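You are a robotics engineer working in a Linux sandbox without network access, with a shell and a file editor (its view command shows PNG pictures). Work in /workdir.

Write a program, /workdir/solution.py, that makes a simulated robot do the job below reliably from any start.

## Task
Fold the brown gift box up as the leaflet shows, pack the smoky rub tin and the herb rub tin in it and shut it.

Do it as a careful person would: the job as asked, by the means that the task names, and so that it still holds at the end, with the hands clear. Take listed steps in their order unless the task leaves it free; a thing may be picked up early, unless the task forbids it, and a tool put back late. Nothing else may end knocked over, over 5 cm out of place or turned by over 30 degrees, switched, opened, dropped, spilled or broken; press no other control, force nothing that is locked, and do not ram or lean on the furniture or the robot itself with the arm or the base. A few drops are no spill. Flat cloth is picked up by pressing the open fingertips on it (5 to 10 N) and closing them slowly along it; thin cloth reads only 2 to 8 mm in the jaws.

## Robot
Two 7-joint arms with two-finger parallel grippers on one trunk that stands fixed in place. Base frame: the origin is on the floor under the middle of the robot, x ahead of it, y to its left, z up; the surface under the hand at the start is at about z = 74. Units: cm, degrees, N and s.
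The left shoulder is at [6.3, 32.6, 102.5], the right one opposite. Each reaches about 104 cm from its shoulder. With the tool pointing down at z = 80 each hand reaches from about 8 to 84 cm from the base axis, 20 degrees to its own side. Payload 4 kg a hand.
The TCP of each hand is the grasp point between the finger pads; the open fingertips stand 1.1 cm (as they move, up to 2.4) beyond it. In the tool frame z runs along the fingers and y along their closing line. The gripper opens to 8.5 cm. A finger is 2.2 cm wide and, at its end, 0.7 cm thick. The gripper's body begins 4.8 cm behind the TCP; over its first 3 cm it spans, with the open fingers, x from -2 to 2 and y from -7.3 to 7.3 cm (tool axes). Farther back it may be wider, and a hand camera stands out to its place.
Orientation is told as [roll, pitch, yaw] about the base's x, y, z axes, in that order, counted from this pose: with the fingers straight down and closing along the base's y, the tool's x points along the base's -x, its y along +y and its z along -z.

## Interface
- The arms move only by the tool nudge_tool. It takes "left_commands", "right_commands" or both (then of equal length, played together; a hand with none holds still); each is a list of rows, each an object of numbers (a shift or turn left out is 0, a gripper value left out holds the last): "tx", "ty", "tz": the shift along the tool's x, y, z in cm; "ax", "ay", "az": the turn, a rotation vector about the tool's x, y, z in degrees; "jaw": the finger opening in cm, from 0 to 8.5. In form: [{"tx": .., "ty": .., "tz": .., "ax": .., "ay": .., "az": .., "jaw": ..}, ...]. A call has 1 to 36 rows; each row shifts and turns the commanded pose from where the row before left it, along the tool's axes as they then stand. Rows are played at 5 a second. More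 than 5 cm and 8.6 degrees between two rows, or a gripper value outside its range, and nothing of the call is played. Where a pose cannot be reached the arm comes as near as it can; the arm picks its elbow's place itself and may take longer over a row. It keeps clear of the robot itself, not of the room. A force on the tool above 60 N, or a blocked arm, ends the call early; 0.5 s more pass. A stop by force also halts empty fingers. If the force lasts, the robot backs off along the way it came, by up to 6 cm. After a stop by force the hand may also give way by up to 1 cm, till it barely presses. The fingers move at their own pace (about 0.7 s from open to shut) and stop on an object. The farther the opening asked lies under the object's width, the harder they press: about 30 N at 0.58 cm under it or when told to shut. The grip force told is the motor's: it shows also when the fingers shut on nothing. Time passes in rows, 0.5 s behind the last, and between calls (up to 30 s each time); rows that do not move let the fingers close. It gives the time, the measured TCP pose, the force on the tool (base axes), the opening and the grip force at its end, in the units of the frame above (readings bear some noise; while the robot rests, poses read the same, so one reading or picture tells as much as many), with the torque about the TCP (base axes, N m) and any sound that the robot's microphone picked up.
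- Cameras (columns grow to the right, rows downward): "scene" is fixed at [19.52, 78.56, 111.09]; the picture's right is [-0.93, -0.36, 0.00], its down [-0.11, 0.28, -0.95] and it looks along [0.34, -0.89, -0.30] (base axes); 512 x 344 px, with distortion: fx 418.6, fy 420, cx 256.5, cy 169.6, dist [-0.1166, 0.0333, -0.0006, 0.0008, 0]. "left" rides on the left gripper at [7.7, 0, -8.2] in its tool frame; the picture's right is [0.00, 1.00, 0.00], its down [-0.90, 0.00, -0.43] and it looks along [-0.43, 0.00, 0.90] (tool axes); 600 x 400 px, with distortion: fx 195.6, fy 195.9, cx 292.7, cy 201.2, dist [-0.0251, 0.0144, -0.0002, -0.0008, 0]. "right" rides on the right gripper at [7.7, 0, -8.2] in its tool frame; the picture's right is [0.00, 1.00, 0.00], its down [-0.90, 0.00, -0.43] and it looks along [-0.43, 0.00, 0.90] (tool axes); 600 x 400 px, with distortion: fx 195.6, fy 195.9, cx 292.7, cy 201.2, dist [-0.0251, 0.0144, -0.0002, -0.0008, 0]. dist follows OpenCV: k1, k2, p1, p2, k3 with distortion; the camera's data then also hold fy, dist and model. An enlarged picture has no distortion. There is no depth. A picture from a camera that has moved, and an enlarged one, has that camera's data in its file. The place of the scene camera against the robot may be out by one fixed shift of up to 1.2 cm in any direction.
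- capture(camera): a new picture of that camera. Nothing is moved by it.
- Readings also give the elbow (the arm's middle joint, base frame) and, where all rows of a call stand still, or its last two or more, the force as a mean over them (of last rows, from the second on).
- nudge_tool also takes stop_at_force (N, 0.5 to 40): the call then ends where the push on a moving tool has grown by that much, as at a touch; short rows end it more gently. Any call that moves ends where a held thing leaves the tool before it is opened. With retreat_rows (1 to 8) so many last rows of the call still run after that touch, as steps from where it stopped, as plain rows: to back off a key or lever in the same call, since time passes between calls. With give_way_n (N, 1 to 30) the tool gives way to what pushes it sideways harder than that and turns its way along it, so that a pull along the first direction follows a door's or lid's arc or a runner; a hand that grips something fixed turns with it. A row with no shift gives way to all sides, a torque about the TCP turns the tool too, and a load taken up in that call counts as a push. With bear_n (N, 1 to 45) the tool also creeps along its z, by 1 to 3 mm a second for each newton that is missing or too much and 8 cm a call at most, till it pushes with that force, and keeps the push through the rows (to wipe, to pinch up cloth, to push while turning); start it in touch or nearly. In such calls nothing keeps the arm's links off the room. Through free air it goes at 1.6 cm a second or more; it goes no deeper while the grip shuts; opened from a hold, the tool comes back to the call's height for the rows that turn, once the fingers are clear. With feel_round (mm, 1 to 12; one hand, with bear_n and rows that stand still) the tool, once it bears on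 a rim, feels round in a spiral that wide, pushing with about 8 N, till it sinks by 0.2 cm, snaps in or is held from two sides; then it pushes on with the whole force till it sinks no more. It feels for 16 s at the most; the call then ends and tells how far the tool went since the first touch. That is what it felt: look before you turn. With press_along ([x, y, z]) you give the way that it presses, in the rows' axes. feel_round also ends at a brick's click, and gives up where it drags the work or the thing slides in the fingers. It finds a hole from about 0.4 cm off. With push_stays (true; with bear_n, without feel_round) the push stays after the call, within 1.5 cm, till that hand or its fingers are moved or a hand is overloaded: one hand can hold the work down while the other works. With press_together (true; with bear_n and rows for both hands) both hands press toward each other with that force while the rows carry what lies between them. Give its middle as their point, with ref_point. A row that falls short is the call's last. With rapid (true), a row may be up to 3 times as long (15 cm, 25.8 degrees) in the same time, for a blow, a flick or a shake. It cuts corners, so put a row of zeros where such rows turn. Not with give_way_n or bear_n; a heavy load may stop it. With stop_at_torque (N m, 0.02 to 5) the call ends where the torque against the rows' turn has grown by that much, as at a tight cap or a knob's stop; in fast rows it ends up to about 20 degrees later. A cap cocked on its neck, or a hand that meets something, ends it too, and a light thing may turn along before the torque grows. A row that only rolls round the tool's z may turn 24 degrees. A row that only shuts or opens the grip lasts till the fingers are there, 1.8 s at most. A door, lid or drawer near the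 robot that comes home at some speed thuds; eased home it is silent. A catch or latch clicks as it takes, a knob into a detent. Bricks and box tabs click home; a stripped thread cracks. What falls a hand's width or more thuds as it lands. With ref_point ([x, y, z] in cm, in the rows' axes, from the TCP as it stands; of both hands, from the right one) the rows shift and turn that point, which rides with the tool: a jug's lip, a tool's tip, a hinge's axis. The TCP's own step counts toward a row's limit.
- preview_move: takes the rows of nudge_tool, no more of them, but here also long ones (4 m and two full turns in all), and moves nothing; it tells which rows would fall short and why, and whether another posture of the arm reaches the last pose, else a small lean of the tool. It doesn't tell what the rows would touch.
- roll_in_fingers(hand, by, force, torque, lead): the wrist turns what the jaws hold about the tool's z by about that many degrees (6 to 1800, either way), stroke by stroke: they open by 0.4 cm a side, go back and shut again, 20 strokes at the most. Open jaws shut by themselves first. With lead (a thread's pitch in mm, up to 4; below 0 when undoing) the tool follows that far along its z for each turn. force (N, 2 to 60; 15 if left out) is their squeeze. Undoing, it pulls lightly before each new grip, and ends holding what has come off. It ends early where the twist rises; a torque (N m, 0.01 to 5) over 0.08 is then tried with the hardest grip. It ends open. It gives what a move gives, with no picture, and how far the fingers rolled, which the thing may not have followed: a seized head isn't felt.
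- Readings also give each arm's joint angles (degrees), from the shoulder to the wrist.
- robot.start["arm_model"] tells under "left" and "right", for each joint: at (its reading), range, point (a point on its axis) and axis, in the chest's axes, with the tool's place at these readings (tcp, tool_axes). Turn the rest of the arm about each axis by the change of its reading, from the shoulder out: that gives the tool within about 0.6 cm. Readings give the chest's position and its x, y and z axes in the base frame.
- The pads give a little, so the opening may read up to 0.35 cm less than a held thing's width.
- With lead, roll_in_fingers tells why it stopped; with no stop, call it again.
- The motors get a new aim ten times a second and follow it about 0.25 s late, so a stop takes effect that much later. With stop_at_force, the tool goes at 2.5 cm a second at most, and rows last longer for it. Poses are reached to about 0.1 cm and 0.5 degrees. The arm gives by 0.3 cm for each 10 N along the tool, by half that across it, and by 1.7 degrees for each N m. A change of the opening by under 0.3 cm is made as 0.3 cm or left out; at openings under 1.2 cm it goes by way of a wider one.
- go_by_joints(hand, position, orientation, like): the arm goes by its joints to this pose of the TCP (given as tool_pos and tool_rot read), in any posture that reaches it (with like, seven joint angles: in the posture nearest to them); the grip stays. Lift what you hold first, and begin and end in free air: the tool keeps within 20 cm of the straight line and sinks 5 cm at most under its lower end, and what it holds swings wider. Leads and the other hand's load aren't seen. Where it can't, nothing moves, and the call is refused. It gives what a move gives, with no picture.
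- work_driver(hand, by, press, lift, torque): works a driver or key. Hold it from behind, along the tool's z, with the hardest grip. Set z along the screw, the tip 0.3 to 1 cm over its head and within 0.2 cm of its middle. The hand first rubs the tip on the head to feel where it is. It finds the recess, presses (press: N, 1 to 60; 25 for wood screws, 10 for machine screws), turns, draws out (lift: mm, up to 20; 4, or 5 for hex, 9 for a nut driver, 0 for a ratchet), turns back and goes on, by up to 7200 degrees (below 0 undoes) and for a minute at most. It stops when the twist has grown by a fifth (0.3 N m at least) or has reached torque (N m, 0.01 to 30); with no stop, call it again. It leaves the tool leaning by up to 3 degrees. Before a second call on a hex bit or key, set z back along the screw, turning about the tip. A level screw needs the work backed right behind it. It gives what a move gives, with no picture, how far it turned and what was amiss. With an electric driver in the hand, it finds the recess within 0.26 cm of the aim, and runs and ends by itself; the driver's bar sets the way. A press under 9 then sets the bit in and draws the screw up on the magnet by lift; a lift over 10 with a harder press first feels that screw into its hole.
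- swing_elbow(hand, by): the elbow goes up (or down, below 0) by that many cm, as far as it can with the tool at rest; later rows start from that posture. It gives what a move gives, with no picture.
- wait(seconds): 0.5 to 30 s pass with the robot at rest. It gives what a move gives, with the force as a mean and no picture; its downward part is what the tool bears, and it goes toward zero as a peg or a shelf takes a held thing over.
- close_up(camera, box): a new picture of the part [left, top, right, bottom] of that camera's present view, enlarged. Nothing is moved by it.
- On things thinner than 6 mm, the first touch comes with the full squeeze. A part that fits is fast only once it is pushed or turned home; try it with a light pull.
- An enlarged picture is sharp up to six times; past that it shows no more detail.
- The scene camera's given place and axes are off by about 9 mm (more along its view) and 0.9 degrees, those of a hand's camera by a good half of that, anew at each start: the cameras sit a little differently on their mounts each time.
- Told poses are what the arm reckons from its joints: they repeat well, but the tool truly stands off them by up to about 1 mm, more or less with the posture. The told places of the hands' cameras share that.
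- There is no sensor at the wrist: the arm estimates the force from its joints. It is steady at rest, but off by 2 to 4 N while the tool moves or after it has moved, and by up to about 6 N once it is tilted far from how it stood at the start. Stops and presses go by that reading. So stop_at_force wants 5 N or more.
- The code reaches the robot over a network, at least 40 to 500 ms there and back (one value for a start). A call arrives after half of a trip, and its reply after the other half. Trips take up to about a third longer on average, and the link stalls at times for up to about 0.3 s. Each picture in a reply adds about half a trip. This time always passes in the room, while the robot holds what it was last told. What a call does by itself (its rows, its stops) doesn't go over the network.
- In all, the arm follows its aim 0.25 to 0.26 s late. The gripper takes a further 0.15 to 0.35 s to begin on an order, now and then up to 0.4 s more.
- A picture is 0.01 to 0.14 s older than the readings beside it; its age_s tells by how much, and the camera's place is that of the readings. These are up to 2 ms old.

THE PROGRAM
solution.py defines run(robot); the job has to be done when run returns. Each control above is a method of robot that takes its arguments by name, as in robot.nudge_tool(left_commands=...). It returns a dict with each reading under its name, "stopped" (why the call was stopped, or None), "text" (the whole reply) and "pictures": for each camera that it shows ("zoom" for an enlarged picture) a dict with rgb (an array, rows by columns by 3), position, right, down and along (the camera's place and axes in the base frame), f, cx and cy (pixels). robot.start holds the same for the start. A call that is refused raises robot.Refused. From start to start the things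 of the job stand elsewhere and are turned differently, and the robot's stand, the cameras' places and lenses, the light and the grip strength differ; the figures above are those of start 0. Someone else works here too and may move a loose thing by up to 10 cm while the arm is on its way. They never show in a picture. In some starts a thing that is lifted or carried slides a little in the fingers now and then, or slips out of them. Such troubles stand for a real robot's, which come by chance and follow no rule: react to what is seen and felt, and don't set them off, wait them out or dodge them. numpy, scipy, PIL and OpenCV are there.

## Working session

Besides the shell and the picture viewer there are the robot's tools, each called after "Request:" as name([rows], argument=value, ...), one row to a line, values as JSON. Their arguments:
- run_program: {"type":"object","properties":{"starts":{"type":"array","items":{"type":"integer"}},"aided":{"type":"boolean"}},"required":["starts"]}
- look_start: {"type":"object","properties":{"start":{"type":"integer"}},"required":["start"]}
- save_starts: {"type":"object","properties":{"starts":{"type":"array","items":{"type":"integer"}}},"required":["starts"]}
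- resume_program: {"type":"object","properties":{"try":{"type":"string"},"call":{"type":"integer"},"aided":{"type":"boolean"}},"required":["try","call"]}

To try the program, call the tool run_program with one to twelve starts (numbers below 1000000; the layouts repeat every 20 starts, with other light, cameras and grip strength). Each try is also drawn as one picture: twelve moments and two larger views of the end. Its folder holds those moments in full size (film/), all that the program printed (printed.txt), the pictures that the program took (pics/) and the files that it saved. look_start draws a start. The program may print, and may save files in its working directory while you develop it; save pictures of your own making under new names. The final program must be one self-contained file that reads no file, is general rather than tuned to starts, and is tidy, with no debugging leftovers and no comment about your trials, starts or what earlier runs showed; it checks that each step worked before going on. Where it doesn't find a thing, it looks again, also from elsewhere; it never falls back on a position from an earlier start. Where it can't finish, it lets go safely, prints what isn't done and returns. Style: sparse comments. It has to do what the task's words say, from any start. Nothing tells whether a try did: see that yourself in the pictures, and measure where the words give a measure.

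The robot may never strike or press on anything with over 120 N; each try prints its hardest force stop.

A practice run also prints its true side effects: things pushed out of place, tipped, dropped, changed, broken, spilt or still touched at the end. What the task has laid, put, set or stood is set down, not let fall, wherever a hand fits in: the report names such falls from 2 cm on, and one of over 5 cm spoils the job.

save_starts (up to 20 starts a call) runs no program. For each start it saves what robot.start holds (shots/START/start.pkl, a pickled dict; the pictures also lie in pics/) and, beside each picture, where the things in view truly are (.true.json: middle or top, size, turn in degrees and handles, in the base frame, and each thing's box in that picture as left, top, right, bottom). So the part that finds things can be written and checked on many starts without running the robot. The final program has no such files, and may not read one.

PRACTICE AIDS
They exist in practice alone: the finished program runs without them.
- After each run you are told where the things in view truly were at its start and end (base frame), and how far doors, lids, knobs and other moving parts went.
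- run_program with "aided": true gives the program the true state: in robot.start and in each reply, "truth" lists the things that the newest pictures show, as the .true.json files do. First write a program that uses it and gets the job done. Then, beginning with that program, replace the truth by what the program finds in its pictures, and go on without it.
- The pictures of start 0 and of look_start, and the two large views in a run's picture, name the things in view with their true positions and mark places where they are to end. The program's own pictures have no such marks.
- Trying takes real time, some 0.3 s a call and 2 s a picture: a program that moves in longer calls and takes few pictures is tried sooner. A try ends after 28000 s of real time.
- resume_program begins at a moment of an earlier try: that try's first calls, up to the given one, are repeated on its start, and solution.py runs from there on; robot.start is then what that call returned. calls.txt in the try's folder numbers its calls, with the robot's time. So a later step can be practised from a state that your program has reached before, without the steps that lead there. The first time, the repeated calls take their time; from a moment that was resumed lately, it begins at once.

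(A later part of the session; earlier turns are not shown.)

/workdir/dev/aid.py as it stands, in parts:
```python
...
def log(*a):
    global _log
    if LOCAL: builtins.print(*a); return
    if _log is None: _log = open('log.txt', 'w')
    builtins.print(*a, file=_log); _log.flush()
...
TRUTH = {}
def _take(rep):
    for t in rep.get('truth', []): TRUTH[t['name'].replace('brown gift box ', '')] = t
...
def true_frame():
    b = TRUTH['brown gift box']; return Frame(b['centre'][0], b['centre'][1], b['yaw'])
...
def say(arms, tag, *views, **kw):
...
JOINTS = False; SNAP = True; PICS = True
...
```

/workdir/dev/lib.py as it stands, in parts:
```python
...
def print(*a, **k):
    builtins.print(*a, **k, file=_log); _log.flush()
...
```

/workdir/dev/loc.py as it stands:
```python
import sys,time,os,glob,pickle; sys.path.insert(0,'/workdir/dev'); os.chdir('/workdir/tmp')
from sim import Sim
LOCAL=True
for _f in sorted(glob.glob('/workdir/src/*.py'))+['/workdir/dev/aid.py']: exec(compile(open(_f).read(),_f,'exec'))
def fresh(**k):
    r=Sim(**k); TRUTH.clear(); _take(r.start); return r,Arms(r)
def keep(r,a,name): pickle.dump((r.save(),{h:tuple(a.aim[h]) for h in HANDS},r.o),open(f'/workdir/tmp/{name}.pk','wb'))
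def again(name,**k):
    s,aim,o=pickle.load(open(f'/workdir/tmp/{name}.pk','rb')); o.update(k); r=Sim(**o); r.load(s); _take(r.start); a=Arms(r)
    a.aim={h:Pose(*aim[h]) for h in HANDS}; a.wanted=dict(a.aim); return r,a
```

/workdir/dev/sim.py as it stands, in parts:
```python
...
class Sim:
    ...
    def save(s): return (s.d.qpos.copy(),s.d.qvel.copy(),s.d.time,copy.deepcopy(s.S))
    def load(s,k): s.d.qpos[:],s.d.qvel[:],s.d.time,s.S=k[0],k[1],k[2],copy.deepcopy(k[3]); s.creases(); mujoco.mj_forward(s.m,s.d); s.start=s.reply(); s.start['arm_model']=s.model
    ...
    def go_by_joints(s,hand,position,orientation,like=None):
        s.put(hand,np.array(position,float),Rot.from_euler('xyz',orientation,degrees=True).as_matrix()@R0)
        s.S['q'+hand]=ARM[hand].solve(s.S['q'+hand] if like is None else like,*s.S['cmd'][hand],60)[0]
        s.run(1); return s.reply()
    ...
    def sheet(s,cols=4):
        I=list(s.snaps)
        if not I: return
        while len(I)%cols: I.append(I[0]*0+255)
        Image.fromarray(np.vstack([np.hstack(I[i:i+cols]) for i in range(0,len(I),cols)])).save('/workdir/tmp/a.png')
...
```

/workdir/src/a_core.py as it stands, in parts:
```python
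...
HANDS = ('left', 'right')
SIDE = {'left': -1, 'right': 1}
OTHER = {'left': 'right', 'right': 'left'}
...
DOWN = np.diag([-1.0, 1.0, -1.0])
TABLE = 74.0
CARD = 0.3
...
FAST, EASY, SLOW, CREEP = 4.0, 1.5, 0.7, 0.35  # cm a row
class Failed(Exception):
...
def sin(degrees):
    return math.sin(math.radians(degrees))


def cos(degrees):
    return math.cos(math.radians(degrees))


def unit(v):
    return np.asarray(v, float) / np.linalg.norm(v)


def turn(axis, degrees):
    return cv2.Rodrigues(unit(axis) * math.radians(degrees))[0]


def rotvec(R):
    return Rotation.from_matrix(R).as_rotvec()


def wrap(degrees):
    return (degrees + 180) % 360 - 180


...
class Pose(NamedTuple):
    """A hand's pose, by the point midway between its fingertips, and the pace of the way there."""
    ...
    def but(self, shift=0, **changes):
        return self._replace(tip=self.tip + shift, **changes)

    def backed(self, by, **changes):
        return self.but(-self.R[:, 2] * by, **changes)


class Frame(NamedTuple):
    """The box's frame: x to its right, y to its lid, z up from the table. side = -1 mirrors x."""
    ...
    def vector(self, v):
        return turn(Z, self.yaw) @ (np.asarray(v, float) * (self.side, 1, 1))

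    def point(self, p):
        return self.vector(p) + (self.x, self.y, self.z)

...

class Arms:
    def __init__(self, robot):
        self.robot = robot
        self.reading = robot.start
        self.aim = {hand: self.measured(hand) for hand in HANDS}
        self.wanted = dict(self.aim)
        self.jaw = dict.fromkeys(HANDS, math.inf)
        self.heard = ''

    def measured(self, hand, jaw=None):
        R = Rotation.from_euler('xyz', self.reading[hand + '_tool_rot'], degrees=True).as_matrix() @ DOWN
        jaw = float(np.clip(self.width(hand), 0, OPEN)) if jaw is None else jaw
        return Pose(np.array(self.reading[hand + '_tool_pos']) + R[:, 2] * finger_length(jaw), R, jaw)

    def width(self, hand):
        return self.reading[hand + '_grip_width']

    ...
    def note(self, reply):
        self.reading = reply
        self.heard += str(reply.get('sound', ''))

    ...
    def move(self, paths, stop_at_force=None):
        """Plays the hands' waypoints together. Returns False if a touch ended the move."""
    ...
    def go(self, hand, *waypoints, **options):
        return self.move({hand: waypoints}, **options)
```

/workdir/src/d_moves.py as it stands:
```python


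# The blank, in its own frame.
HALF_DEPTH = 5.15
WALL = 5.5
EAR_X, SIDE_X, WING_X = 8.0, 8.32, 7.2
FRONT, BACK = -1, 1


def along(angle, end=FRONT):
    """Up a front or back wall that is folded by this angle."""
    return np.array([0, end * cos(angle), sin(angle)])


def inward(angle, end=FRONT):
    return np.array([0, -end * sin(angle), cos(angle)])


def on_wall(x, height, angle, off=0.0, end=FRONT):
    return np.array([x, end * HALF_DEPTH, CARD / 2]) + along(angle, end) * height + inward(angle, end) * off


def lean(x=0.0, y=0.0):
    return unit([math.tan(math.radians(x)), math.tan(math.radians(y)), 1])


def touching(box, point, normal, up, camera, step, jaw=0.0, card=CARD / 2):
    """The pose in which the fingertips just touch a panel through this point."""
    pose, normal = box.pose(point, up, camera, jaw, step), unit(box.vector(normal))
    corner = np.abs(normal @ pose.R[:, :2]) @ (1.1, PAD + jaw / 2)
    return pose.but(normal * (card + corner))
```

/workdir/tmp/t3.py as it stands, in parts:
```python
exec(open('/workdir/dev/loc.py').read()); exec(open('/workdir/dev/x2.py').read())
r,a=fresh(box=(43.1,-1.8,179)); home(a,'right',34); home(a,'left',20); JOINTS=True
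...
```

```bash
cd /workdir && for s in 29 49; do cut -c1-130 runs/027_start$s/log.txt | sed -E 's/ t0 / /; s/ R:F(\S+) .*/ R\1/'; done
```

```text
-- pad 0.6 1.3 1.1 -7
dn t10.4  box(43.1,-1.8,-0.1) 179 L:F0,0,6 w3.0 g1 e0.3 R-7,-4,28
push t13.1  box(43.1,-1.8,-0.1) 179 L:F0,14,16 w3.23 g7 e1.3 R-6,-4,28
r3 t14.6  box(43.1,-1.8,-0.1) 179 L:F2,9,0 w3.14 g4 e1.0 R-6,-4,28
r9 t15.9 FW=4 box(43.1,-1.8,-0.1) 179 L:F5,9,-1 w3.17 g4 e1.0 R-6,-4,28
top t17.6 FW=12 box(43.1,-1.8,-0.1) 179 L:F4,11,-2 w3.17 g5 e1.1 R-6,-4,28
wait t20.4 FW=13 box(43.1,-1.8,-0.1) 179 L:F4,11,-2 w3.17 g6 e1.1 R-6,-4,28
off t24.2  box(43.1,-1.9,0.0) 179 L:F0,0,-2 w3.0 g0 e0.2 R0,2,0
-- pad 0.2 1.1 1.1 -7
dn t27.9  box(43.1,-1.9,-0.1) 179 L:F0,1,5 w3.04 g1 e0.3 R-5,-3,30
push t30.4  box(43.1,-1.8,-0.1) 179 L:F0,11,8 w3.17 g5 e1.0 R-5,-3,31
r3 t31.7  box(43.1,-1.8,-0.1) 179 L:F1,10,0 w3.17 g5 e1.0 R-5,-4,31
r9 t32.9 FW=4 box(43.1,-1.8,-0.1) 179 L:F2,10,-1 w3.17 g5 e1.1 R-5,-4,31
top t34.6 FW=12 box(43.1,-1.9,-0.1) 179 L:F3,11,-1 w3.17 g5 e1.2 R-5,-4,31
wait t37.5 FW=12 box(43.1,-1.9,-0.1) 179 L:F3,11,-1 w3.17 g6 e1.2 R-5,-4,30
off t41.2  box(43.1,-1.9,0.0) 179 L:F0,0,-1 w3.0 g0 e0.3 R1,0,0
-- pad 0.6 0.9 0.7 -7
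dn t45.0  box(43.1,-1.9,-0.1) 179 L:F0,2,5 w3.04 g1 e0.3 R-6,-5,30
push t47.2  box(43.1,-1.9,-0.1) 179 L:F0,10,16 w3.17 g6 e1.1 R-6,-5,30
r3 t48.7  box(43.1,-1.9,-0.1) 179 L:F4,6,-1 w3.07 g3 e0.7 R-6,-5,30
r9 t49.9 FW=5 box(43.1,-1.9,-0.1) 179 L:F3,5,-2 w3.07 g3 e0.8 R-6,-5,30
top t51.6  box(43.1,-1.9,-0.1) 179 L:F1,1,-1 w3.0 g0 e0.3 R-6,-4,29
wait t54.5  box(43.1,-1.8,-0.1) 179 L:F1,1,-1 w3.0 g0 e0.3 R-6,-4,30
off t58.4  box(43.1,-1.8,0.0) 179 L:F0,1,-2 w3.0 g0 e0.3 R0,2,0
-- pad 0.6 1.6 1.5 -7
dn t62.2  box(43.1,-1.8,-0.1) 179 L:F0,1,4 w3.04 g1 e0.3 R-5,-4,28
push t64.8  box(43.2,-1.8,-0.1) 179 L:F-1,18,16 w3.27 g9 e1.5 R-5,-4,28
r3 t66.3  box(43.2,-1.8,-0.1) 179 L:F2,14,0 w3.2 g7 e1.3 R-5,-4,28
r9 t67.6 FW=3 box(43.2,-1.8,-0.1) 179 L:F4,14,-2 w3.2 g7 e1.4 R-5,-5,28
top t69.0 FW=11 box(43.2,-1.9,-0.1) 179 L:F4,15,-2 w3.2 g7 e1.4 R-5,-5,28
wait t71.9 FW=11 box(43.2,-1.9,-0.1) 179 L:F4,15,-2 w3.2 g7 e1.4 R-5,-5,28
off t75.5  box(43.2,-1.9,0.0) 179 L:F1,0,-2 w3.0 g0 e0.3 R1,1,0
-- pad 0.6 1.3 1.1 -12
dn t79.3  box(43.2,-1.9,-0.1) 179 L:F-1,0,4 w3.0 g0 e0.4 R-4,-2,26
push t82.0  box(43.2,-1.9,-0.1) 179 L:F0,15,19 w3.2 g7 e1.4 R-4,-3,26
r3 t83.5  box(43.2,-1.9,-0.1) 179 L:F4,11,1 w3.17 g5 e1.0 R-5,-3,27
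r9 t84.7 FW=4 box(43.2,-1.9,-0.1) 179 L:F5,10,-2 w3.17 g5 e1.1 R-5,-3,27
top t86.4 FW=12 box(43.2,-1.9,-0.1) 179 L:F3,12,-2 w3.17 g6 e1.2 R-5,-3,27
wait t89.2 FW=12 box(43.2,-1.9,-0.1) 179 L:F3,12,-2 w3.17 g5 e1.1 R-5,-3,27
off t93.1  box(43.2,-1.9,0.0) 179 L:F0,1,0 w3.0 g0 e0.3 R1,2,-1
-- side 0.8 1.3 1.1 0
dn t8.5  box(43.1,-1.8,-0.1) 179 L:F1,1,2 w0.0 g20 e0.1 R-6,-6,30
push t11.1  box(43.1,-1.8,-0.1) 179 L:F-3,22,21 w0.0 g19 e1.5 R-6,-6,30
r3 t12.5  box(43.1,-1.8,-0.1) 179 L:F1,16,0 w0.0 g19 e1.1 R-6,-6,30
r9 t13.6 FW=5 box(43.1,-1.8,-0.1) 179 L:F2,15,-1 w0.0 g19 e1.1 R-6,-6,30
top t14.9 FW=13 box(43.1,-1.8,-0.1) 179 L:F3,16,-2 w0.0 g19 e1.2 R-6,-6,30
wait t17.5 FW=14 box(43.1,-1.9,-0.1) 179 L:F3,15,-2 w0.0 g19 e1.1 R-6,-7,30
off t20.7  box(43.1,-1.9,-0.1) 179 L:F-1,0,0 w0.0 g21 e0.1 R0,1,0
-- side 0.2 1.1 1.1 0
dn t23.9  box(43.1,-1.9,-0.1) 179 L:F0,1,3 w0.0 g21 e0.1 R-6,-5,31
push t26.1  box(43.1,-1.9,-0.1) 179 L:F0,19,10 w0.0 g19 e1.2 R-6,-5,31
r3 t27.1  box(43.1,-1.9,-0.1) 179 L:F2,17,2 w0.0 g18 e1.2 R-6,-5,32
r9 t28.1 FW=6 box(43.1,-1.9,-0.1) 179 L:F2,16,0 w0.0 g18 e1.1 R-6,-6,32
top t29.5 FW=14 box(43.1,-1.9,-0.1) 179 L:F1,17,0 w0.0 g19 e1.2 R-6,-6,32
wait t32.1 FW=15 box(43.1,-1.9,-0.1) 179 L:F1,16,0 w0.0 g19 e1.2 R-6,-6,32
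off t35.5  box(43.1,-1.9,-0.1) 179 L:F0,1,0 w0.0 g20 e0.1 R0,0,-1
-- side 0.8 0.9 0.7 0
dn t38.7  box(43.1,-1.9,-0.1) 179 L:F0,1,2 w0.0 g21 e0.1 R-6,-6,32
push t40.9  box(43.1,-1.9,-0.1) 179 L:F-3,16,18 w0.0 g19 e1.2 R-5,-5,32
r3 t42.3 FW=3 box(43.1,-1.9,-0.1) 179 L:F1,10,-1 w0.0 g19 e0.7 R-5,-6,32
r9 t43.3 FW=7 box(43.1,-1.9,-0.1) 179 L:F1,10,-2 w0.0 g19 e0.7 R-5,-6,32
top t44.7 FW=16 box(43.1,-1.9,-0.1) 179 L:F1,10,-3 w0.0 g20 e0.8 R-5,-6,32
wait t47.3 FW=17 box(43.1,-1.9,-0.1) 179 L:F1,10,-2 w0.0 g19 e0.8 R-5,-6,32
off t50.9 FW=3 box(43.1,-1.9,0.0) 179 L:F0,0,0 w0.0 g21 e0.1 R1,0,0
-- side 0.8 1.6 1.5 0
dn t54.1 FW=3 box(43.1,-1.9,-0.1) 179 L:F0,1,0 w0.0 g21 e0.2 R-6,-5,28
push t56.7 FW=3 box(43.1,-1.9,-0.1) 179 L:F-4,26,19 w0.0 g19 e1.8 R-6,-5,28
r3 t58.1 FW=4 box(43.2,-2.0,-0.1) 179 L:F1,20,1 w0.0 g19 e1.4 R-6,-7,31
r9 t59.1 FW=8 box(43.2,-2.0,-0.1) 179 L:F1,20,0 w0.0 g19 e1.4 R-6,-7,31
top t60.3 FW=17 box(43.2,-2.0,-0.1) 179 L:F2,20,1 w0.0 g19 e1.4 R-6,-7,31
wait t62.9 FW=17 box(43.2,-2.0,-0.1) 179 L:F2,19,1 w0.0 g19 e1.4 R-6,-7,31
off t66.1 FW=5 box(43.2,-2.0,0.0) 179 L:F-1,0,-1 w0.0 g21 e0.1 R-2,0,0
-- side 0.8 1.3 1.1 -4
dn t69.3 FW=5 box(43.2,-2.0,-0.1) 179 L:F-1,1,0 w0.0 g21 e0.2 R-5,-5,28
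push t71.9 FW=5 box(43.2,-2.0,-0.1) 179 L:F-3,22,18 w0.0 g19 e1.5 R-5,-5,28
r3 t73.3 FW=7 box(43.2,-2.0,-0.1) 179 L:F1,16,0 w0.0 g19 e1.0 R-5,-5,28
r9 t74.3 FW=12 box(43.2,-2.0,-0.1) 179 L:F1,16,-1 w0.0 g19 e1.0 R-5,-5,28
top t75.7 FW=21 box(43.2,-2.0,-0.1) 179 L:F1,14,0 w0.0 g19 e1.0 R-5,-5,28
wait t78.3 FW=21 box(43.2,-2.1,-0.1) 179 L:F1,14,0 w0.0 g19 e1.0 R-5,-5,28
off t81.6 FW=8 box(43.2,-2.1,0.0) 179 L:F-1,1,-1 w0.0 g21 e0.2 R0,2,-1
-- side 0.8 1.3 1.1 4
dn t84.8 FW=8 box(43.2,-2.1,-0.1) 179 L:F-1,1,4 w0.0 g20 e0.3 R-6,-5,30
push t87.4 FW=8 box(43.2,-2.1,-0.1) 179 L:F-5,23,24 w0.0 g19 e1.7 R-5,-6,30
r3 t88.8 FW=9 box(43.2,-2.1,-0.1) 179 L:F2,17,2 w0.0 g19 e1.2 R-6,-6,30
r9 t89.8 FW=13 box(43.2,-2.1,-0.1) 179 L:F2,16,2 w0.0 g19 e1.1 R-6,-6,30
top t91.2 FW=22 box(43.2,-2.1,-0.1) 179 L:F2,16,1 w0.0 g18 e1.1 R-6,-6,30
wait t93.8 FW=22 box(43.2,-2.1,-0.1) 179 L:F2,16,2 w0.0 g19 e1.0 R-6,-6,30
off t97.2 FW=8 box(43.2,-2.1,0.0) 179 L:F0,0,0 w0.0 g20 e0.1 R0,1,0
```

```bash
cd /workdir && python3 - <<'EOF'
import json,glob,pickle,numpy as np
from PIL import Image
ims=[]
for s in range(20):
    T={}
    for f in glob.glob(f'shots/{s}/pics/*.true.json'):
        j=json.load(open(f)); j=j if isinstance(j,list) else j.get('things',j)
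        for t in j: T[t['name']]=t
    st=pickle.load(open(f'shots/{s}/start.pkl','rb'))
    g=lambda n:np.round(T[n]['centre'][:2]).astype(int).tolist() if n in T else None
    print(s,g('brown gift box'),round(T['brown gift box']['yaw']%360),g('smoky rub tin'),g('herb rub tin'),g('gift box leaflet'),np.round(st['pictures']['scene']['position']).astype(int),[n for n in T if 'gift box' not in n and 'tin' not in n])
    ims.append(Image.fromarray(st['pictures']['scene']['rgb']).resize((384,258)))
W=Image.new('RGB',(384*5,258*4))
for i,m in enumerate(ims): W.paste(m,(384*(i%5),258*(i//5)))
W.save('tmp/a.png')
EOF
```

```text
0 [45, 11] 210 [43, 28] [43, -28] None [ 20  79 111] []
1 [51, 0] 221 [50, 33] [55, -32] None [ 11 -73 108] []
2 [45, -7] 212 [38, 11] [55, -48] None [  60 -102  113] []
3 [52, -12] 330 [46, 14] [38, -21] None [ 42  70 119] []
4 [46, -4] 321 [50, 32] [34, -27] None [  5 -76 121] []
5 [35, 4] 288 [34, 27] [34, -28] None [ 32 -82 125] []
6 [42, 1] 204 [29, 26] [29, -21] [78, -10] [   0 -109  129] []
7 [39, -11] 246 [55, 19] [40, -35] None [ 36  67 119] []
8 [38, 5] 333 [34, 32] [27, -25] None [ 26  88 110] []
9 [43, -2] 179 [56, 13] [40, -45] None [ 27  63 115] []
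10 [44, -10] 250 [55, 18] [38, -34] None [ 32 -90 106] []
11 [42, 0] 268 [58, 24] [62, -29] None [ -7 -93 133] []
12 [50, 5] 345 [44, 33] [43, -19] None [ 41 -77 106] []
13 [38, 0] 199 [38, 17] [29, -41] [72, -4] [ -13 -118  119] []
14 [35, 15] 236 [27, 30] [38, -12] None [ 36 -73 116] []
15 [57, 12] 234 [29, 17] [72, -24] None [ 119 -100  119] []
16 [50, -6] 146 [40, 26] [37, -31] None [ 19  75 124] []
17 [44, 5] 272 [46, 32] [39, -23] None [ 10  74 125] []
18 [51, -4] 271 [37, 8] [50, -41] None [   7 -121  125] []
19 [41, -18] 304 [29, 22] [29, -41] None [ 28 110 134] []
```

View /workdir/tmp/a.png

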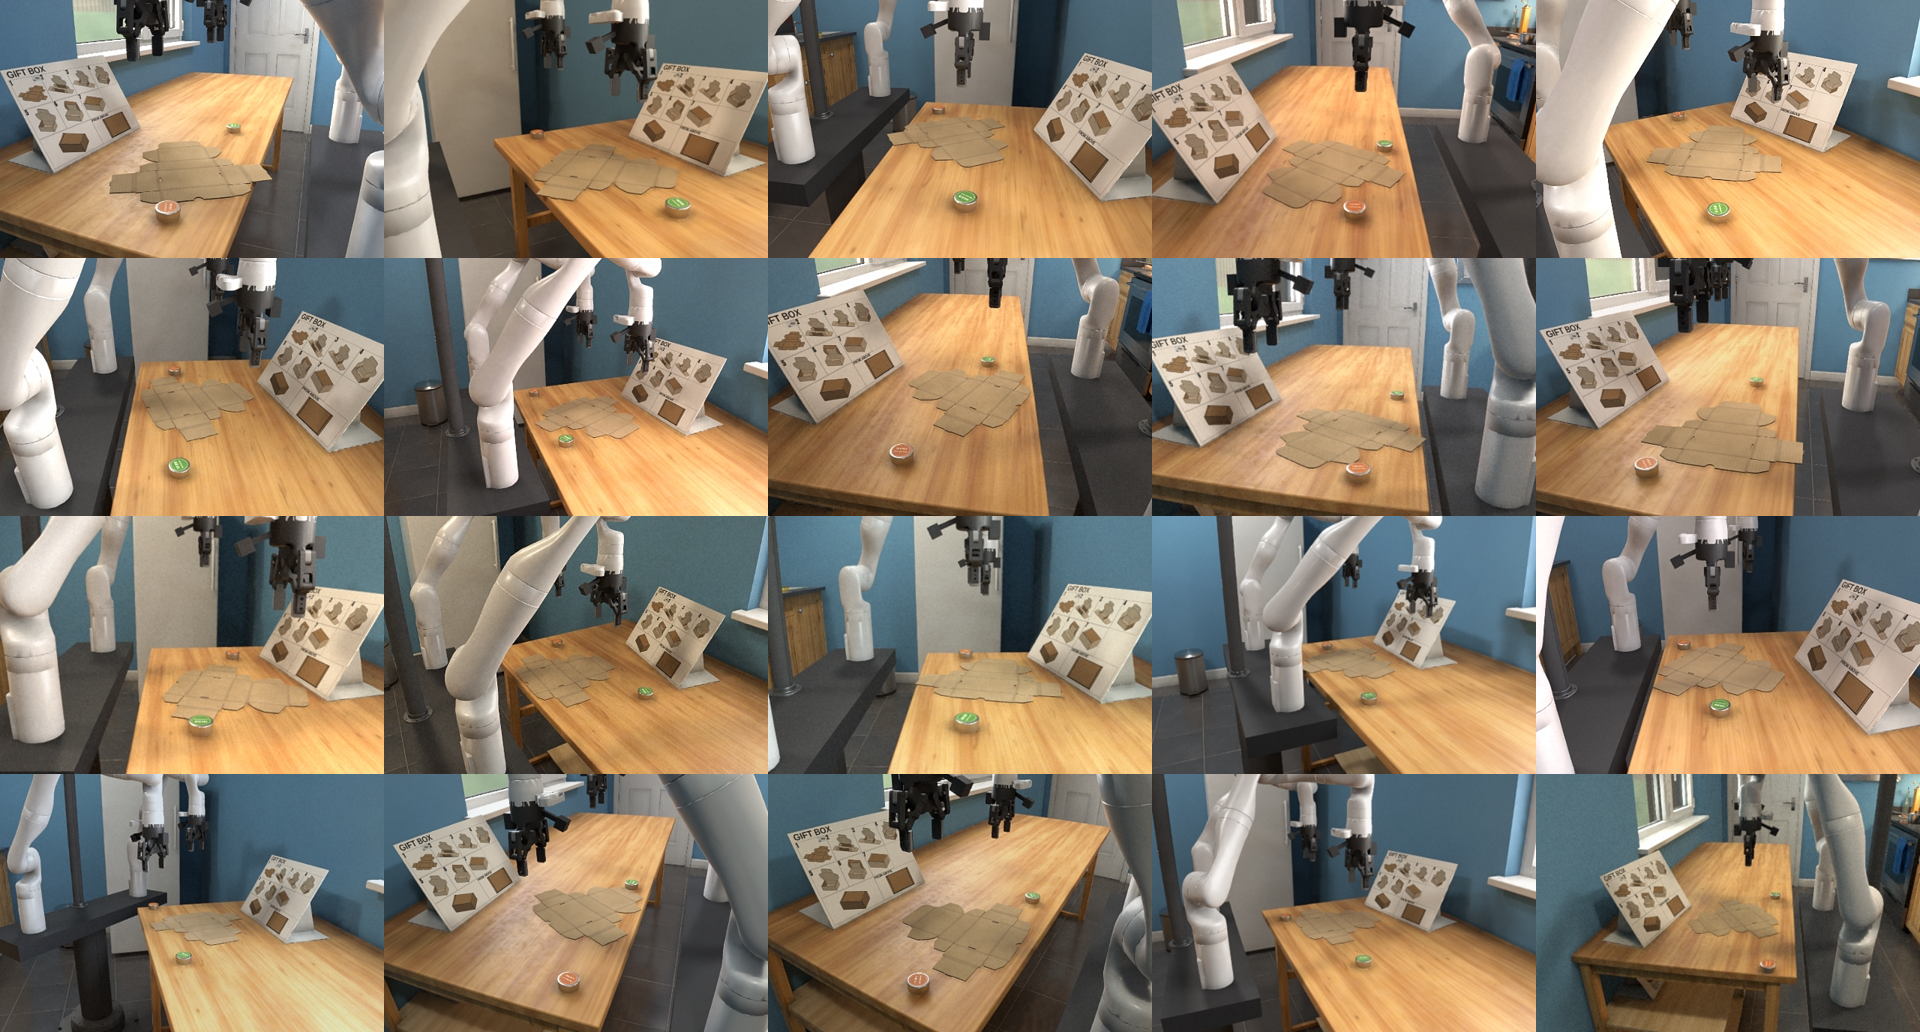

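```bash
cd /workdir
cat dev/ik.py; python3 - <<'EOF'
import pickle,numpy as np
st=pickle.load(open('/workdir/shots/17/start.pkl','rb'))
print([k for k in st]); m=st['arm_model']['left']; print(m if len(str(m))<1500 else str(m)[:1500])
EOF
```

```text
import numpy as np, cv2, pickle
class Arm:
    def __init__(s,m,chest=(0,0,102.47)):
        s.at=np.array(m['at']); s.P=np.array(m['point'])+chest; s.A=np.array(m['axis']); s.A/=np.linalg.norm(s.A,axis=1)[:,None]
        s.tcp=np.array(m['tcp'])+chest; s.R=np.array(m['tool_axes']).T; s.rng=np.array(m['range'])
    def fk(s,q):
        R=np.eye(3); t=np.zeros(3); P=[];A=[]
        for p,a,d in zip(s.P,s.A,np.radians(q-s.at)):
            P.append(R@p+t); A.append(R@a); M=cv2.Rodrigues(a*d)[0]; t=t+R@(p-M@p); R=R@M
        return R@s.tcp+t,R@s.R,np.array(P),np.array(A)
    def solve(s,q,p,R,n=12):
        q=np.array(q,float)
        for _ in range(n):
            x,M,P,A=s.fk(q); e=np.r_[(p-x)/30,cv2.Rodrigues(R@M.T)[0].ravel()]
            if np.linalg.norm(e)<1e-3: break
            J=np.r_[np.cross(A,x-P).T/30,A.T]; free=np.ones(7)
            for _ in range(3):
                Jf=J*free; dq=np.degrees(Jf.T@np.linalg.solve(Jf@Jf.T+1e-3*np.eye(6),e)); dq*=min(1,15/max(1e-9,np.abs(dq).max()))
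                bad=(q+dq<s.rng[:,0])|(q+dq>s.rng[:,1])
                if not (bad&(free>0)).any(): break
                free[bad]=0
            q=np.clip(q+dq,*s.rng.T)
        x,M,P,A=s.fk(q); return q,np.linalg.norm(p-x)+30*np.linalg.norm(cv2.Rodrigues(R@M.T)[0]),P
MODEL=pickle.load(open('/workdir/shots/17/start.pkl','rb'))['arm_model']
ARM={h:Arm(MODEL[h]) for h in MODEL}
['stopped', 'text', 't', 'left_tool_pos', 'left_tool_rot', 'left_ft_force', 'left_moment', 'left_grip_width', 'left_grasp_force', 'left_joint angles', 'left_elbow', 'right_tool_pos', 'right_tool_rot', 'right_ft_force', 'right_moment', 'right_grip_width', 'right_grasp_force', 'right_joint angles', 'right_elbow', 'chest position', 'chest axes', 'pictures', 'arm_model']
{'at': [-34.03, 22.59, -59.48, 84.96, 19.48, 83.42, 154.17], 'range': [[-175.0, 175.0], [-126.0, 126.0], [-175.0, 175.0], [2.0, 145.0], [-175.0, 175.0], [-117.0, 117.0], [-175.0, 175.0]], 'point': [[6.0, 33.0, -12.84], [5.7, 33.45, 0.0], [12.04, 38.5, 19.42], [18.5, 42.47, 39.06], [36.92, 32.94, 36.91], [46.4, 28.36, 35.71], [46.41, 28.34, 18.97]], 'axis': [[0.0, 0.0, -1.0], [-0.5597, 0.8287, 0.0], [0.3184, 0.215, 0.9233], [0.3749, 0.866, -0.331], [0.8953, -0.4308, -0.1132], [0.4337, 0.9011, 0.0004], [0.0014, -0.0003, -1.0]], 'slides': [False, False, False, False, False, False, False], 'tcp': [46.43, 28.33, 4.76], 'tool_axes': [[-1.0, -0.0022, -0.0014], [-0.0022, 1.0, -0.0003], [0.0014, -0.0003, -1.0]]}
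```

```bash
cd /workdir && python3 - <<'EOF'
s=open('src/a_core.py').read()
s=s.replace('''class Arms:
    def __init__(self, robot):
        self.robot = robot
        self.reading = robot.start
''','''def hand_spheres(pose):
    """Centres and radii of spheres that cover a hand."""
    parts = [(0, 0, -10, 4), (0, 0, -15, 4.4), (0, 0, -22, 4.6), (0, 0, -30, 4.6), (7.9, 0, -11.9, 2.3), (-5.2, 0, -12.4, 2.4)]
    for s in (-1, 1):
        half = pose.jaw / 2
        parts += [(0, s * (half + 0.4), -1, 1.2), (0, s * (half + 1.5), -4.6, 1.6), (0, s * (4.8 + half / 4), -8.8, 1.6), (6, 3 * s, -18.4, 2.3)]
    parts = np.array(parts)
    return pose.tip + parts[:, :3] @ pose.R.T, parts[:, 3]


def clearance(a, b):
    (p, r), (q, s) = hand_spheres(a), hand_spheres(b)
    return float((np.linalg.norm(p[:, None] - q, axis=2) - r[:, None] - s).min())


class Linkage:
    """One arm's joints, to tell which poses it reaches and in what posture."""
    EASY_POSTURE = np.array([-8, 30, -42, 82, 20, 76, 145.0])

    def __init__(self, model, chest):
        self.at, self.limits = np.array(model['at']), np.array(model['range'])
        self.points, self.axes = np.array(model['point']) + chest, np.array([unit(a) for a in model['axis']])
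        self.tcp, self.R = np.array(model['tcp']) + chest, np.array(model['tool_axes']).T

    def forward(self, q):
        R, t, points, axes = np.eye(3), np.zeros(3), [], []
        for p, a, angle in zip(self.points, self.axes, q - self.at):
            points.append(R @ p + t)
            axes.append(R @ a)
            M = turn(a, angle)
            t, R = t + R @ (p - M @ p), R @ M
        return R @ self.tcp + t, R @ self.R, np.array(points), np.array(axes)

    def solve(self, pose, q=None):
        """Joint angles for a pose, reached from q or afresh, and the degrees that are left to the nearest limit."""
        fresh = q is None
        q = (self.EASY_POSTURE if fresh else q).copy()
        for _ in range(60):
            tcp, R, points, axes = self.forward(q)
            error = np.r_[(pose.tcp - tcp) / 30, rotvec(pose.R @ R.T)]
            if np.linalg.norm(error) < 0.003:
                break
            J = np.r_[np.cross(axes, tcp - points).T / 30, axes.T]
            change = np.degrees(J.T @ np.linalg.solve(J @ J.T + 0.002 * np.eye(6), error))
            q += change * min(1, 20 / np.abs(change[:6]).max())
        else:
            return q, -100.0
        if fresh:
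            q[6] = wrap(q[6])
        room = np.minimum(q - self.limits[:, 0], self.limits[:, 1] - q)
        room[3] = min(room[3], q[3] - 20)
        return q, float(room.min())

    def room(self, poses):
        q, least = None, math.inf
        for pose in poses:
            q, room = self.solve(pose, q)
            least = min(least, room)
        return least


class Arms:
    def __init__(self, robot):
        self.robot = robot
        self.reading = robot.start
        self.linkage = {hand: Linkage(robot.start['arm_model'][hand], robot.start['chest position']) for hand in HANDS}
''')
s=s.rstrip()+'''

    def rise(self, hand, height):
        here = self.aim[hand]
        if here.tip[2] < TABLE + height - 0.1:
            self.go(hand, here.but(Z * (TABLE + height - here.tip[2]), step=FAST))

    def travel(self, hand, pose, height=14):
        """Goes to a pose by way of this height over the table, in an easy posture."""
        over = pose.but(Z * max(0, TABLE + height - pose.tip[2]), step=FAST)
        q = self.linkage[hand].solve(over)[0]
        if np.abs(q - self.reading[hand + '_joint angles']).max() < 100:
            self.rise(hand, height)
            return self.go(hand, over, pose)
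        self.rise(hand, max(height, 20))
        over = over.but(Z * max(0, TABLE + 20 - over.tip[2]), jaw=self.aim[hand].jaw)
        angles = Rotation.from_matrix(over.R @ DOWN).as_euler('xyz', degrees=True)
        self.note(self.robot.go_by_joints(hand=hand, position=over.tcp.tolist(), orientation=angles.tolist(), like=q.tolist()))
        self.aim[hand] = self.wanted[hand] = self.measured(hand, over.jaw)
        return self.go(hand, over.but(jaw=pose.jaw), pose)

    def rest(self, hand, height=14):
        self.travel(hand, Pose(np.array([42, -SIDE[hand] * 34, TABLE + 26]), turn(Z, -SIDE[hand] * 10) @ DOWN, self.aim[hand].jaw), height)
'''
open('src/a_core.py','w').write(s)
s=open('src/d_moves.py').read()
s=s.rstrip()+'''


class Handle(NamedTuple):
    """Where a hand clamps the front wall, which serves as the blank's handle."""
    hand: str
    camera: np.ndarray
    x: float = 0.0
    height: float = 1.8
    cant: float = 0.0

    def pose(self, box, angle, jaw=0.0, step=SLOW):
        return box.pose(on_wall(self.x, self.height, angle), along(angle) * cos(self.cant) + X * sin(self.cant), self.camera, jaw, step)

    def clamps(self, arms):
        return 0.1 < arms.width(self.hand) < 0.7


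def edge_pusher(box, handle, angle, into, z=0.0, step=CREEP):
    """The outer finger's pad against the front wall's edge."""
    pad = on_wall(handle.x, WALL - into, angle) + Z * (z - CARD / 2)
    return box.pose(pad - along(-6) * 2, inward(-6), handle.camera, 4.0, step)


def anchor(box, x, bearing, camera, z, step=FAST):
    """Shut fingers on the floor, leaning away."""
    away = np.array([sin(bearing), cos(bearing), 0])
    return touching(box, (x, 2.6, CARD / 2 + z), Z, Z * cos(33) + away * sin(33), np.cross(away, Z) * camera, step)


def plan_front_wall(arms, box, stations):
    """Which hand lifts the front wall and how the other one leans out of its way."""
    plans = []
    for hand in HANDS:
        for camera in (X, -X):
            handle = Handle(hand, camera, 2.5 * SIDE[hand])
            poses = [edge_pusher(box, handle, 0, -1), handle.pose(box, 85, 4.0)]
            stops = [box, *(stations if hand == 'left' else stations[1:])]
            room = arms.linkage[hand].room([*poses, handle.pose(box, 135), *[handle.pose(f, 70) for f in way(stops, 45)]])
            for bearing in range(-90, 91, 15):
                for side in (1, -1):
                    lean_on = anchor(box, handle.x - 2 * SIDE[hand], bearing, side, 0)
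                    gap = min(clearance(lean_on, pose) for pose in poses)
                    own = (lean_on.backed(33).tip - poses[1].backed(33).tip)[1] * -SIDE[OTHER[hand]]
                    if gap > 0.5 and own > 8:
                        both = min(room, arms.linkage[OTHER[hand]].solve(lean_on)[1])
                        plans.append((min(both, 25) + 6 * min(gap, 3) + own / 4, len(plans), handle, bearing, side))
    return max(plans)[2:]


def way(frames, stride=15):
    """Frames on the way through these, turning by a stride at most."""
    out = [frames[0]]
    for a, b in zip(frames, frames[1:]):
        swing = wrap(b.yaw - a.yaw)
        n = max(1, math.ceil(abs(swing) / stride))
        out += [Frame(a.x + (b.x - a.x) * t, a.y + (b.y - a.y) * t, a.yaw + swing * t) for t in np.arange(1, n + 1) / n]
    return out


def lift_front_wall(arms, box, handle, bearing, side):
    """One hand holds the floor down; the other pushes on the flat wall's edge, so that friction lifts it, and clamps it."""
    hand, other = handle.hand, OTHER[handle.hand]
    holder = lambda z, step: anchor(box, handle.x - 2 * SIDE[hand], bearing, side, z, step)
    pusher = lambda *args: edge_pusher(box, handle, *args)
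    arms.travel(other, holder(3, FAST))
    arms.travel(hand, pusher(0, -1.2, 3, FAST))
    arms.move({other: [holder(0.4, EASY), holder(-1.6, CREEP)], hand: [pusher(0, -1.2, 0.6, EASY), pusher(0, -1.2, -0.05)]})
    arms.go(hand, pusher(0, 0.2, -0.2), pusher(0, 1.6, -0.2))
    arms.go(hand, *[pusher(angle, 1.6) for angle in range(0, 41, 10)])
    arms.go(hand, pusher(45, 1.8), handle.pose(box, 84, 3.7, CREEP).but(box.vector((0, 1.7, 0.6))))
    arms.go(hand, *[handle.pose(box, 84, 0, CREEP)] * 4)
    arms.go(other, holder(1, EASY), holder(1, FAST).backed(12))


def overfold(arms, box, handle):
    """Card springs back by half, so the wall is folded far past upright. A short release lets the blank lie down."""
    arms.go(handle.hand, *[handle.pose(box, angle) for angle in range(95, 136, 8)],
            *[handle.pose(box, angle, step=EASY) for angle in range(122, 69, -13)])
    arms.go(handle.hand, *[handle.pose(box, 70, 1.5)] * 2)
    arms.go(handle.hand, *[handle.pose(box, 70)] * 3)


def carry(arms, handle, start, end, lift=0.8):
    arms.go(handle.hand, *[handle.pose(f, 74, step=0.9).but(Z * lift) for f in way([start, end])], handle.pose(end, 70))


def take_handle(arms, box, handle):
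    open_jaws = handle.pose(box, 72, 4.0, EASY)
    arms.travel(handle.hand, open_jaws.backed(6, step=FAST), 24)
    arms.go(handle.hand, open_jaws)
    arms.go(handle.hand, *[handle.pose(box, 72)] * 4)


def drop_handle(arms, box, handle, angle=72):
    open_jaws = handle.pose(box, angle, 3.0, EASY)
    arms.go(handle.hand, handle.pose(box, angle), open_jaws, open_jaws)
    arms.go(handle.hand, open_jaws.backed(7))


def tilted(box, pose, angle):
    """The pose turned about the front crease so that the lid's end rises."""
    M, pivot = turn(box.vector(X), angle), box.point((0, -HALF_DEPTH, 0))
    return pose._replace(tip=pivot + M @ (pose.tip - pivot), R=M @ pose.R)


def fold_back_wall(arms, box, handle, last=165):
    """The handle tilts the blank; the other hand clamps the lid and cranks the back wall over with it."""
    hand, other = handle.hand, OTHER[handle.hand]

    def crank(wall, lid, step=SLOW, jaw=0.0):
        return box.pose(on_wall(3, WALL, wall, end=BACK) + along(lid, BACK) * (LID - 1.6), along(lid, BACK), X, jaw, step)

    reach = tilted(box, box.pose((3, 19, CARD / 2 - 0.6), along(16, BACK), X, 8.0, EASY), 16)
    arms.travel(other, reach.backed(12, step=FAST))
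    arms.go(hand, *[tilted(box, handle.pose(box, 68, step=EASY), angle) for angle in (6, 14, 22)])
    arms.go(other, reach)
    arms.go(other, *[reach.but(jaw=0)] * 3)
    arms.move({hand: [tilted(box, handle.pose(box, 76), 8), handle.pose(box, 85)], other: [crank(38, 45, CREEP)]})
    arms.go(other, crank(50, 60), crank(65, 75), crank(80, 88))
    arms.move({other: [crank(95, 92), crank(110, 92), crank(125, 94), crank(135, 96)], hand: [handle.pose(box, 60)]})
    arms.go(other, *[crank(angle, 98, CREEP) for angle in np.linspace(140, last, 5)])
    arms.move({other: [crank(140, 98), crank(120, 95), crank(100, 90), crank(85, 85)], hand: [handle.pose(box, 60)] * 4 + [handle.pose(box, 75)]})
    free = crank(85, 85, EASY, 3.0)
    arms.go(other, free, free)
    arms.go(other, free.backed(9))
'''
s=s.replace("WALL = 5.5\n","WALL, LID = 5.5, 9.95\n")
open('src/d_moves.py','w').write(s)
s=open('dev/aid.py').read()
s+='''
import sys as _sys
VIEW = {}
QUIET = ('travel', 'rise', 'rest')
_move = Arms.move
def _move2(self, paths, **k):
    f = _sys._getframe(1)
    if f.f_code.co_name == 'go': f = f.f_back
    name = f.f_code.co_name; n = _move2.count[name] = _move2.count.get(name, 0) + 1 if _move2.last == name else 1
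    if name not in QUIET: _move2.last = name
    try: return _move(self, paths, **k)
    finally:
        if name not in QUIET:
            tag = f'{name}{n}'; v = VIEW.get(tag) or VIEW.get(name) or ((), {})
            say(self, tag, *v[0], **v[1])
_move2.count = {}; _move2.last = None
Arms.move = _move2
def tin_at(n): return np.array(TRUTH[n + ' rub tin']['centre'])
def park(a, h, n, to):
    p = lambda xy, z, jaw, step: Pose(np.array([xy[0], xy[1], TABLE + z]), turn(Z, -SIDE[h] * 10) @ DOWN, jaw, step)
    c = tin_at(n); a.travel(h, p(c, 4, 8, FAST)); a.go(h, p(c, 0.7, 8, EASY)); a.go(h, *[p(c, 0.7, 4.5, EASY)] * 3)
    a.travel(h, p(to, 3, 4.5, FAST), 8); a.go(h, p(to, 0.7, 4.5, SLOW)); a.go(h, *[p(to, 0.7, 8, EASY)] * 2); a.rise(h, 8)
QUIET += ('park',)
'''
open('dev/aid.py','w').write(s)
EOF
cat > dev/x1.py <<'EOF'
LAST = 165
def chain(a):
    P1, P2 = Frame(44, 4, 192), Frame(47, -10, 270)
    for h in HANDS: a.rest(h)
    if tin_at('herb')[1] > -42: park(a, 'right', 'herb', (44, -52))
    F = true_frame()
    handle, bearing, side = plan_front_wall(a, F, (P1, P2)); log(handle, bearing, side)
    lift_front_wall(a, F, handle, bearing, side)
    if not handle.clamps(a): raise Failed('no clamp')
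    a.rest(OTHER[handle.hand]); overfold(a, F, handle)
    if handle.hand == 'right':
        carry(a, handle, F, P2); drop_handle(a, P2, handle); a.rest('right'); F = P2
        handle = Handle('left', X, -2.5); take_handle(a, F, handle)
    carry(a, handle, F, P1)
    fold_back_wall(a, P1, handle, LAST)
    a.rest('right', 26)
    carry(a, handle, P1, P2)
    return handle, P2
def run(robot):
    global JOINTS, LAST
    _take(robot.start); a = Arms(robot); JOINTS = True
    LAST = {221: 155, 321: 165, 272: 172}.get(round(true_frame().yaw % 360), 165); log(LAST)
    VIEW.update({k: ((0,), dict(at=(0, 5, 8), half=20)) for k in ('lift_front_wall4', 'fold_back_wall2', 'fold_back_wall7', 'fold_back_wall10')})
    try: chain(a)
    except Failed as e: log('FAILED', e)
EOF
cat > tmp/t4.py <<'EOF'
exec(open('/workdir/dev/loc.py').read()); exec(open('/workdir/dev/x1.py').read())
import time
r,a=fresh()
P1, P2 = Frame(44, 4, 192), Frame(47, -10, 270)
for b in [(45,11,210),(51,0,221),(52,-12,330),(46,-4,321),(35,4,288),(39,-11,246),(38,5,333),(43,-2,179),(42,0,268),(50,5,345),(35,15,236),(57,12,234),(50,-6,146),(44,5,272),(51,-4,271),(41,-18,304),(45,0,90),(45,0,30),(57,0,270),(35,0,270)]:
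    t=time.time(); F=Frame(*b); h,be,s=plan_front_wall(a,F,(P1,P2)); an=anchor(F,h.x-2*SIDE[h.hand],be,s,0); ps=[edge_pusher(F,h,0,-1),h.pose(F,85,4.)]
    stops=[F,*((P1,P2) if h.hand=='left' else (P2,))]
    print(b,h.hand,h.camera[0],be,s,'gap %.1f'%min(clearance(an,p) for p in ps),'room %.0f %.0f'%(a.linkage[h.hand].room([*ps,h.pose(F,135),*[h.pose(f,70) for f in way(stops,45)]]),a.linkage[OTHER[h.hand]].solve(an)[1]),'%.1fs'%(time.time()-t))
EOF
python3 tmp/t4.py
```

```text
(45, 11, 210) left 1.0 30 -1 gap 1.5 room 17 44 0.1s
(51, 0, 221) left 1.0 30 -1 gap 1.5 room -143 55 0.1s
(52, -12, 330) right -1.0 -30 -1 gap 1.5 room 12 34 0.2s
(46, -4, 321) right -1.0 -30 -1 gap 1.5 room 8 21 0.1s
(35, 4, 288) right -1.0 -60 -1 gap 1.4 room 13 16 0.1s
(39, -11, 246) right -1.0 -75 1 gap 1.3 room 13 61 0.1s
(38, 5, 333) right -1.0 -30 -1 gap 1.5 room 6 18 0.1s
(43, -2, 179) left -1.0 0 -1 gap 1.4 room 22 28 0.1s
(42, 0, 268) left 1.0 60 -1 gap 1.4 room 13 50 0.1s
(50, 5, 345) right -1.0 -15 -1 gap 1.5 room -100 17 0.1s
(35, 15, 236) right 1.0 -90 1 gap 1.2 room -1 32 0.1s
(57, 12, 234) right 1.0 -90 1 gap 1.2 room -24 39 0.2s
(50, -6, 146) left -1.0 -15 -1 gap 1.3 room 22 26 0.1s
(44, 5, 272) right -1.0 -60 1 gap 1.4 room 13 51 0.1s
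(51, -4, 271) right -1.0 -60 1 gap 1.4 room 9 50 0.1s
(41, -18, 304) right -1.0 -45 -1 gap 1.5 room -3 36 0.1s
(45, 0, 90) left -1.0 -75 1 gap 0.6 room 22 21 0.1s
(45, 0, 30) right 1.0 0 -1 gap 1.4 room 14 16 0.1s
(57, 0, 270) right -1.0 -60 -1 gap 1.4 room -100 -3 0.1s
(35, 0, 270) right -1.0 -60 1 gap 1.4 room 13 38 0.1s
```

```bash
cd /workdir && python3 - <<'EOF'
s=open('src/d_moves.py').read()
s=s.replace("[*poses, handle.pose(box, 135), *[handle.pose(f, 70) for f in way(stops, 45)]]","[*poses, *[handle.pose(f, 74) for f in way(stops, 45)]]")
open('src/d_moves.py','w').write(s)
s=open('tmp/t4.py').read()
s=s.replace("h.pose(F,135),*[h.pose(f,70)","*[h.pose(f,74)")
s+='''
    if b in ((51,0,221),(35,4,288),(57,12,234),(41,-18,304)):
        q=None
        for p in [*ps,*[h.pose(f,74) for f in way(stops,45)]]: q,ro=a.linkage[h.hand].solve(p,q); print('    ',np.round(q).astype(int),round(ro))
'''
open('tmp/t4.py','w').write(s)
EOF
python3 tmp/t4.py
```

```text
(45, 11, 210) left 1.0 30 -1 gap 1.5 room 20 44 0.1s
(51, 0, 221) left 1.0 30 -1 gap 1.5 room 27 55 0.1s
     [ 16  43 -20 107  26  28  87] 38
     [ 17  45 -22  97  24  37  88] 48
     [ 15  41 -20 110  27  17  86] 35
     [ -6  45 -39 114  36  22 114] 31
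     [ 36  37  -6 118  22  10  68] 27
     [68 44 18 99  2 29 32] 46
(52, -12, 330) right -1.0 -30 -1 gap 1.5 room 17 34 0.2s
(46, -4, 321) right -1.0 -30 -1 gap 1.5 room 17 21 0.1s
(35, 4, 288) right -1.0 -60 1 gap 1.4 room 17 24 0.1s
     [ 57  36  -5 124  25  17  24] 21
     [ 47  36 -11 117  23  26  31] 28
     [ 70  34  10 127  34  10  13] 18
     [ 45  33  10 128  35   8  18] 17
(39, -11, 246) left 1.0 45 -1 gap 1.5 room 24 34 0.1s
(38, 5, 333) right -1.0 -30 -1 gap 1.5 room 16 18 0.1s
(43, -2, 179) left -1.0 0 -1 gap 1.4 room 26 28 0.1s
(42, 0, 268) left 1.0 60 -1 gap 1.4 room 18 50 0.1s
(50, 5, 345) right -1.0 -15 -1 gap 1.5 room 17 17 0.1s
(35, 15, 236) right 1.0 -90 1 gap 1.2 room 18 32 0.1s
(57, 12, 234) left 1.0 45 -1 gap 1.5 room 27 46 0.2s
     [  3  43 -18 108  23  26  90] 37
     [  5  44 -20  98  21  36  91] 47
     [  1  41 -19 111  23  16  90] 34
     [ -5  44 -38 114  34  22 115] 31
     [ 36  37  -5 118  20  10  70] 27
     [69 45 19 99  0 29 34] 46
(50, -6, 146) left -1.0 -15 -1 gap 1.3 room 26 26 0.1s
(44, 5, 272) right -1.0 -60 1 gap 1.4 room 17 51 0.1s
(51, -4, 271) left 1.0 60 -1 gap 1.4 room 27 55 0.1s
(41, -18, 304) right -1.0 -45 -1 gap 1.5 room 2 36 0.1s
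     [  7  32  -6 141  27   2  84] 4
     [  4  31 -15 132  25  15  83] 13
     [  8  30  -4 143  30  -9  83] 2
     [ 52  34  19 128  -8   6  61] 17
(45, 0, 90) left -1.0 -75 1 gap 0.6 room 26 21 0.1s
(45, 0, 30) right 1.0 15 -1 gap 1.3 room 16 22 0.1s
(57, 0, 270) left 1.0 60 -1 gap 1.4 room 27 35 0.1s
(35, 0, 270) right -1.0 -60 1 gap 1.4 room 17 38 0.1s
```

```bash
cd /workdir && python3 - <<'EOF'
s=open('src/d_moves.py').read()
s=s.replace("min(both, 25) + 6 * min(gap, 3) + own / 4,","min(both, 20) + 6 * min(gap, 3) + own / 6 - 3 * SIDE[hand],")
open('src/d_moves.py','w').write(s)
s=open('dev/x1.py').read()
s=s.replace("a.rest(OTHER[handle.hand]); overfold(a, F, handle)","a.rest(OTHER[handle.hand]); first = P1 if handle.hand == 'left' else P2\n    carry(a, handle, F, first); overfold(a, first, handle)")
s=s.replace("carry(a, handle, F, P2); drop_handle(a, P2, handle); a.rest('right'); F = P2","drop_handle(a, P2, handle); a.rest('right')")
s=s.replace("take_handle(a, F, handle)\n    carry(a, handle, F, P1)","take_handle(a, P2, handle); carry(a, handle, P2, P1)")
open('dev/x1.py','w').write(s)
EOF
cat > tmp/t5.py <<'EOF'
exec(open('/workdir/dev/loc.py').read()); exec(open('/workdir/dev/x1.py').read())
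r,a=fresh(box=(46,-4,321),tins=((50,32),(34,-50)))
VIEW.update({k: (((90,0),), dict(at=(0, 0, 8), half=18)) for k in ('lift_front_wall',)})
handle,F=chain(a); r.sheet(3); keep(r,a,'p2')
EOF
python3 tmp/t5.py | grep -v '^ *$' | cut -c1-170
```

```text
Handle(hand='right', camera=array([-1., -0., -0.]), x=2.5, height=1.8, cant=0.0) -30 -1
lift_front_wall1 t9.7  box(46.0,-4.0,0.0) -39 t0 L:F0,1,32 w0.58 g24 e1.3 R:F0,0,4 w3.86 g2 e0.2 
       Lpad:floor=11 Rpad:table=2
lift_front_wall2 t12.0  box(46.2,-3.8,0.0) -38 t0 L:F4,6,32 w0.6 g25 e1.4 R:F-16,-22,6 w4.21 g12 e1.0 
       Rpad:table=8 Lpad:floor=14 Rpad:FW=23
lift_front_wall3 t14.3 FW=32 box(46.3,-3.6,0.0) -38 t0 L:F4,6,32 w0.61 g25 e1.4 R:F-15,-20,12 w4.19 g12 e1.0 
       Rpad:table=7 Lpad:floor=17 Rpad:FW=28
  STOP force in row 9
lift_front_wall4 t16.6 FW=28 box(46.4,-3.5,0.0) -38 t0 L:F0,-1,3 w0.59 g26 e0.0 R:F0,0,0 w3.84 g2 e0.0 
       Lpad:floor=15 Rpad:FW=60Traceback (most recent call last):
  File "/workdir/tmp/t5.py", line 4, in <module>
    handle,F=chain(a); r.sheet(3); keep(r,a,'p2')
             ~~~~~^^^
  File "<string>", line 8, in chain
  File "/workdir/src/d_moves.py", line 101, in lift_front_wall
    arms.go(hand, pusher(45, 1.8), handle.pose(box, 84, 3.7, CREEP).but(box.vector((0, 1.7, 0.6))))
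    ~~~~~~~^^^^^^^^^^^^^^^^^^^^^^^^^^^^^^^^^^^^^^^^^^^^^^^^^^^^^^^^^^^^^^^^^^^^^^^^^^^^^^^^^^^^^^^^
  File "/workdir/src/a_core.py", line 251, in go
    return self.move({hand: waypoints}, **options)
           ~~~~~~~~~^^^^^^^^^^^^^^^^^^^^^^^^^^^^^^
  File "/workdir/dev/aid.py", line 57, in _move2
    try: return _move(self, paths, **k)
                ~~~~~^^^^^^^^^^^^^^^^^^
  File "/workdir/src/a_core.py", line 246, in move
    raise Failed('the arm was stopped: ' + stop)
Failed: the arm was stopped: force in row 9
```

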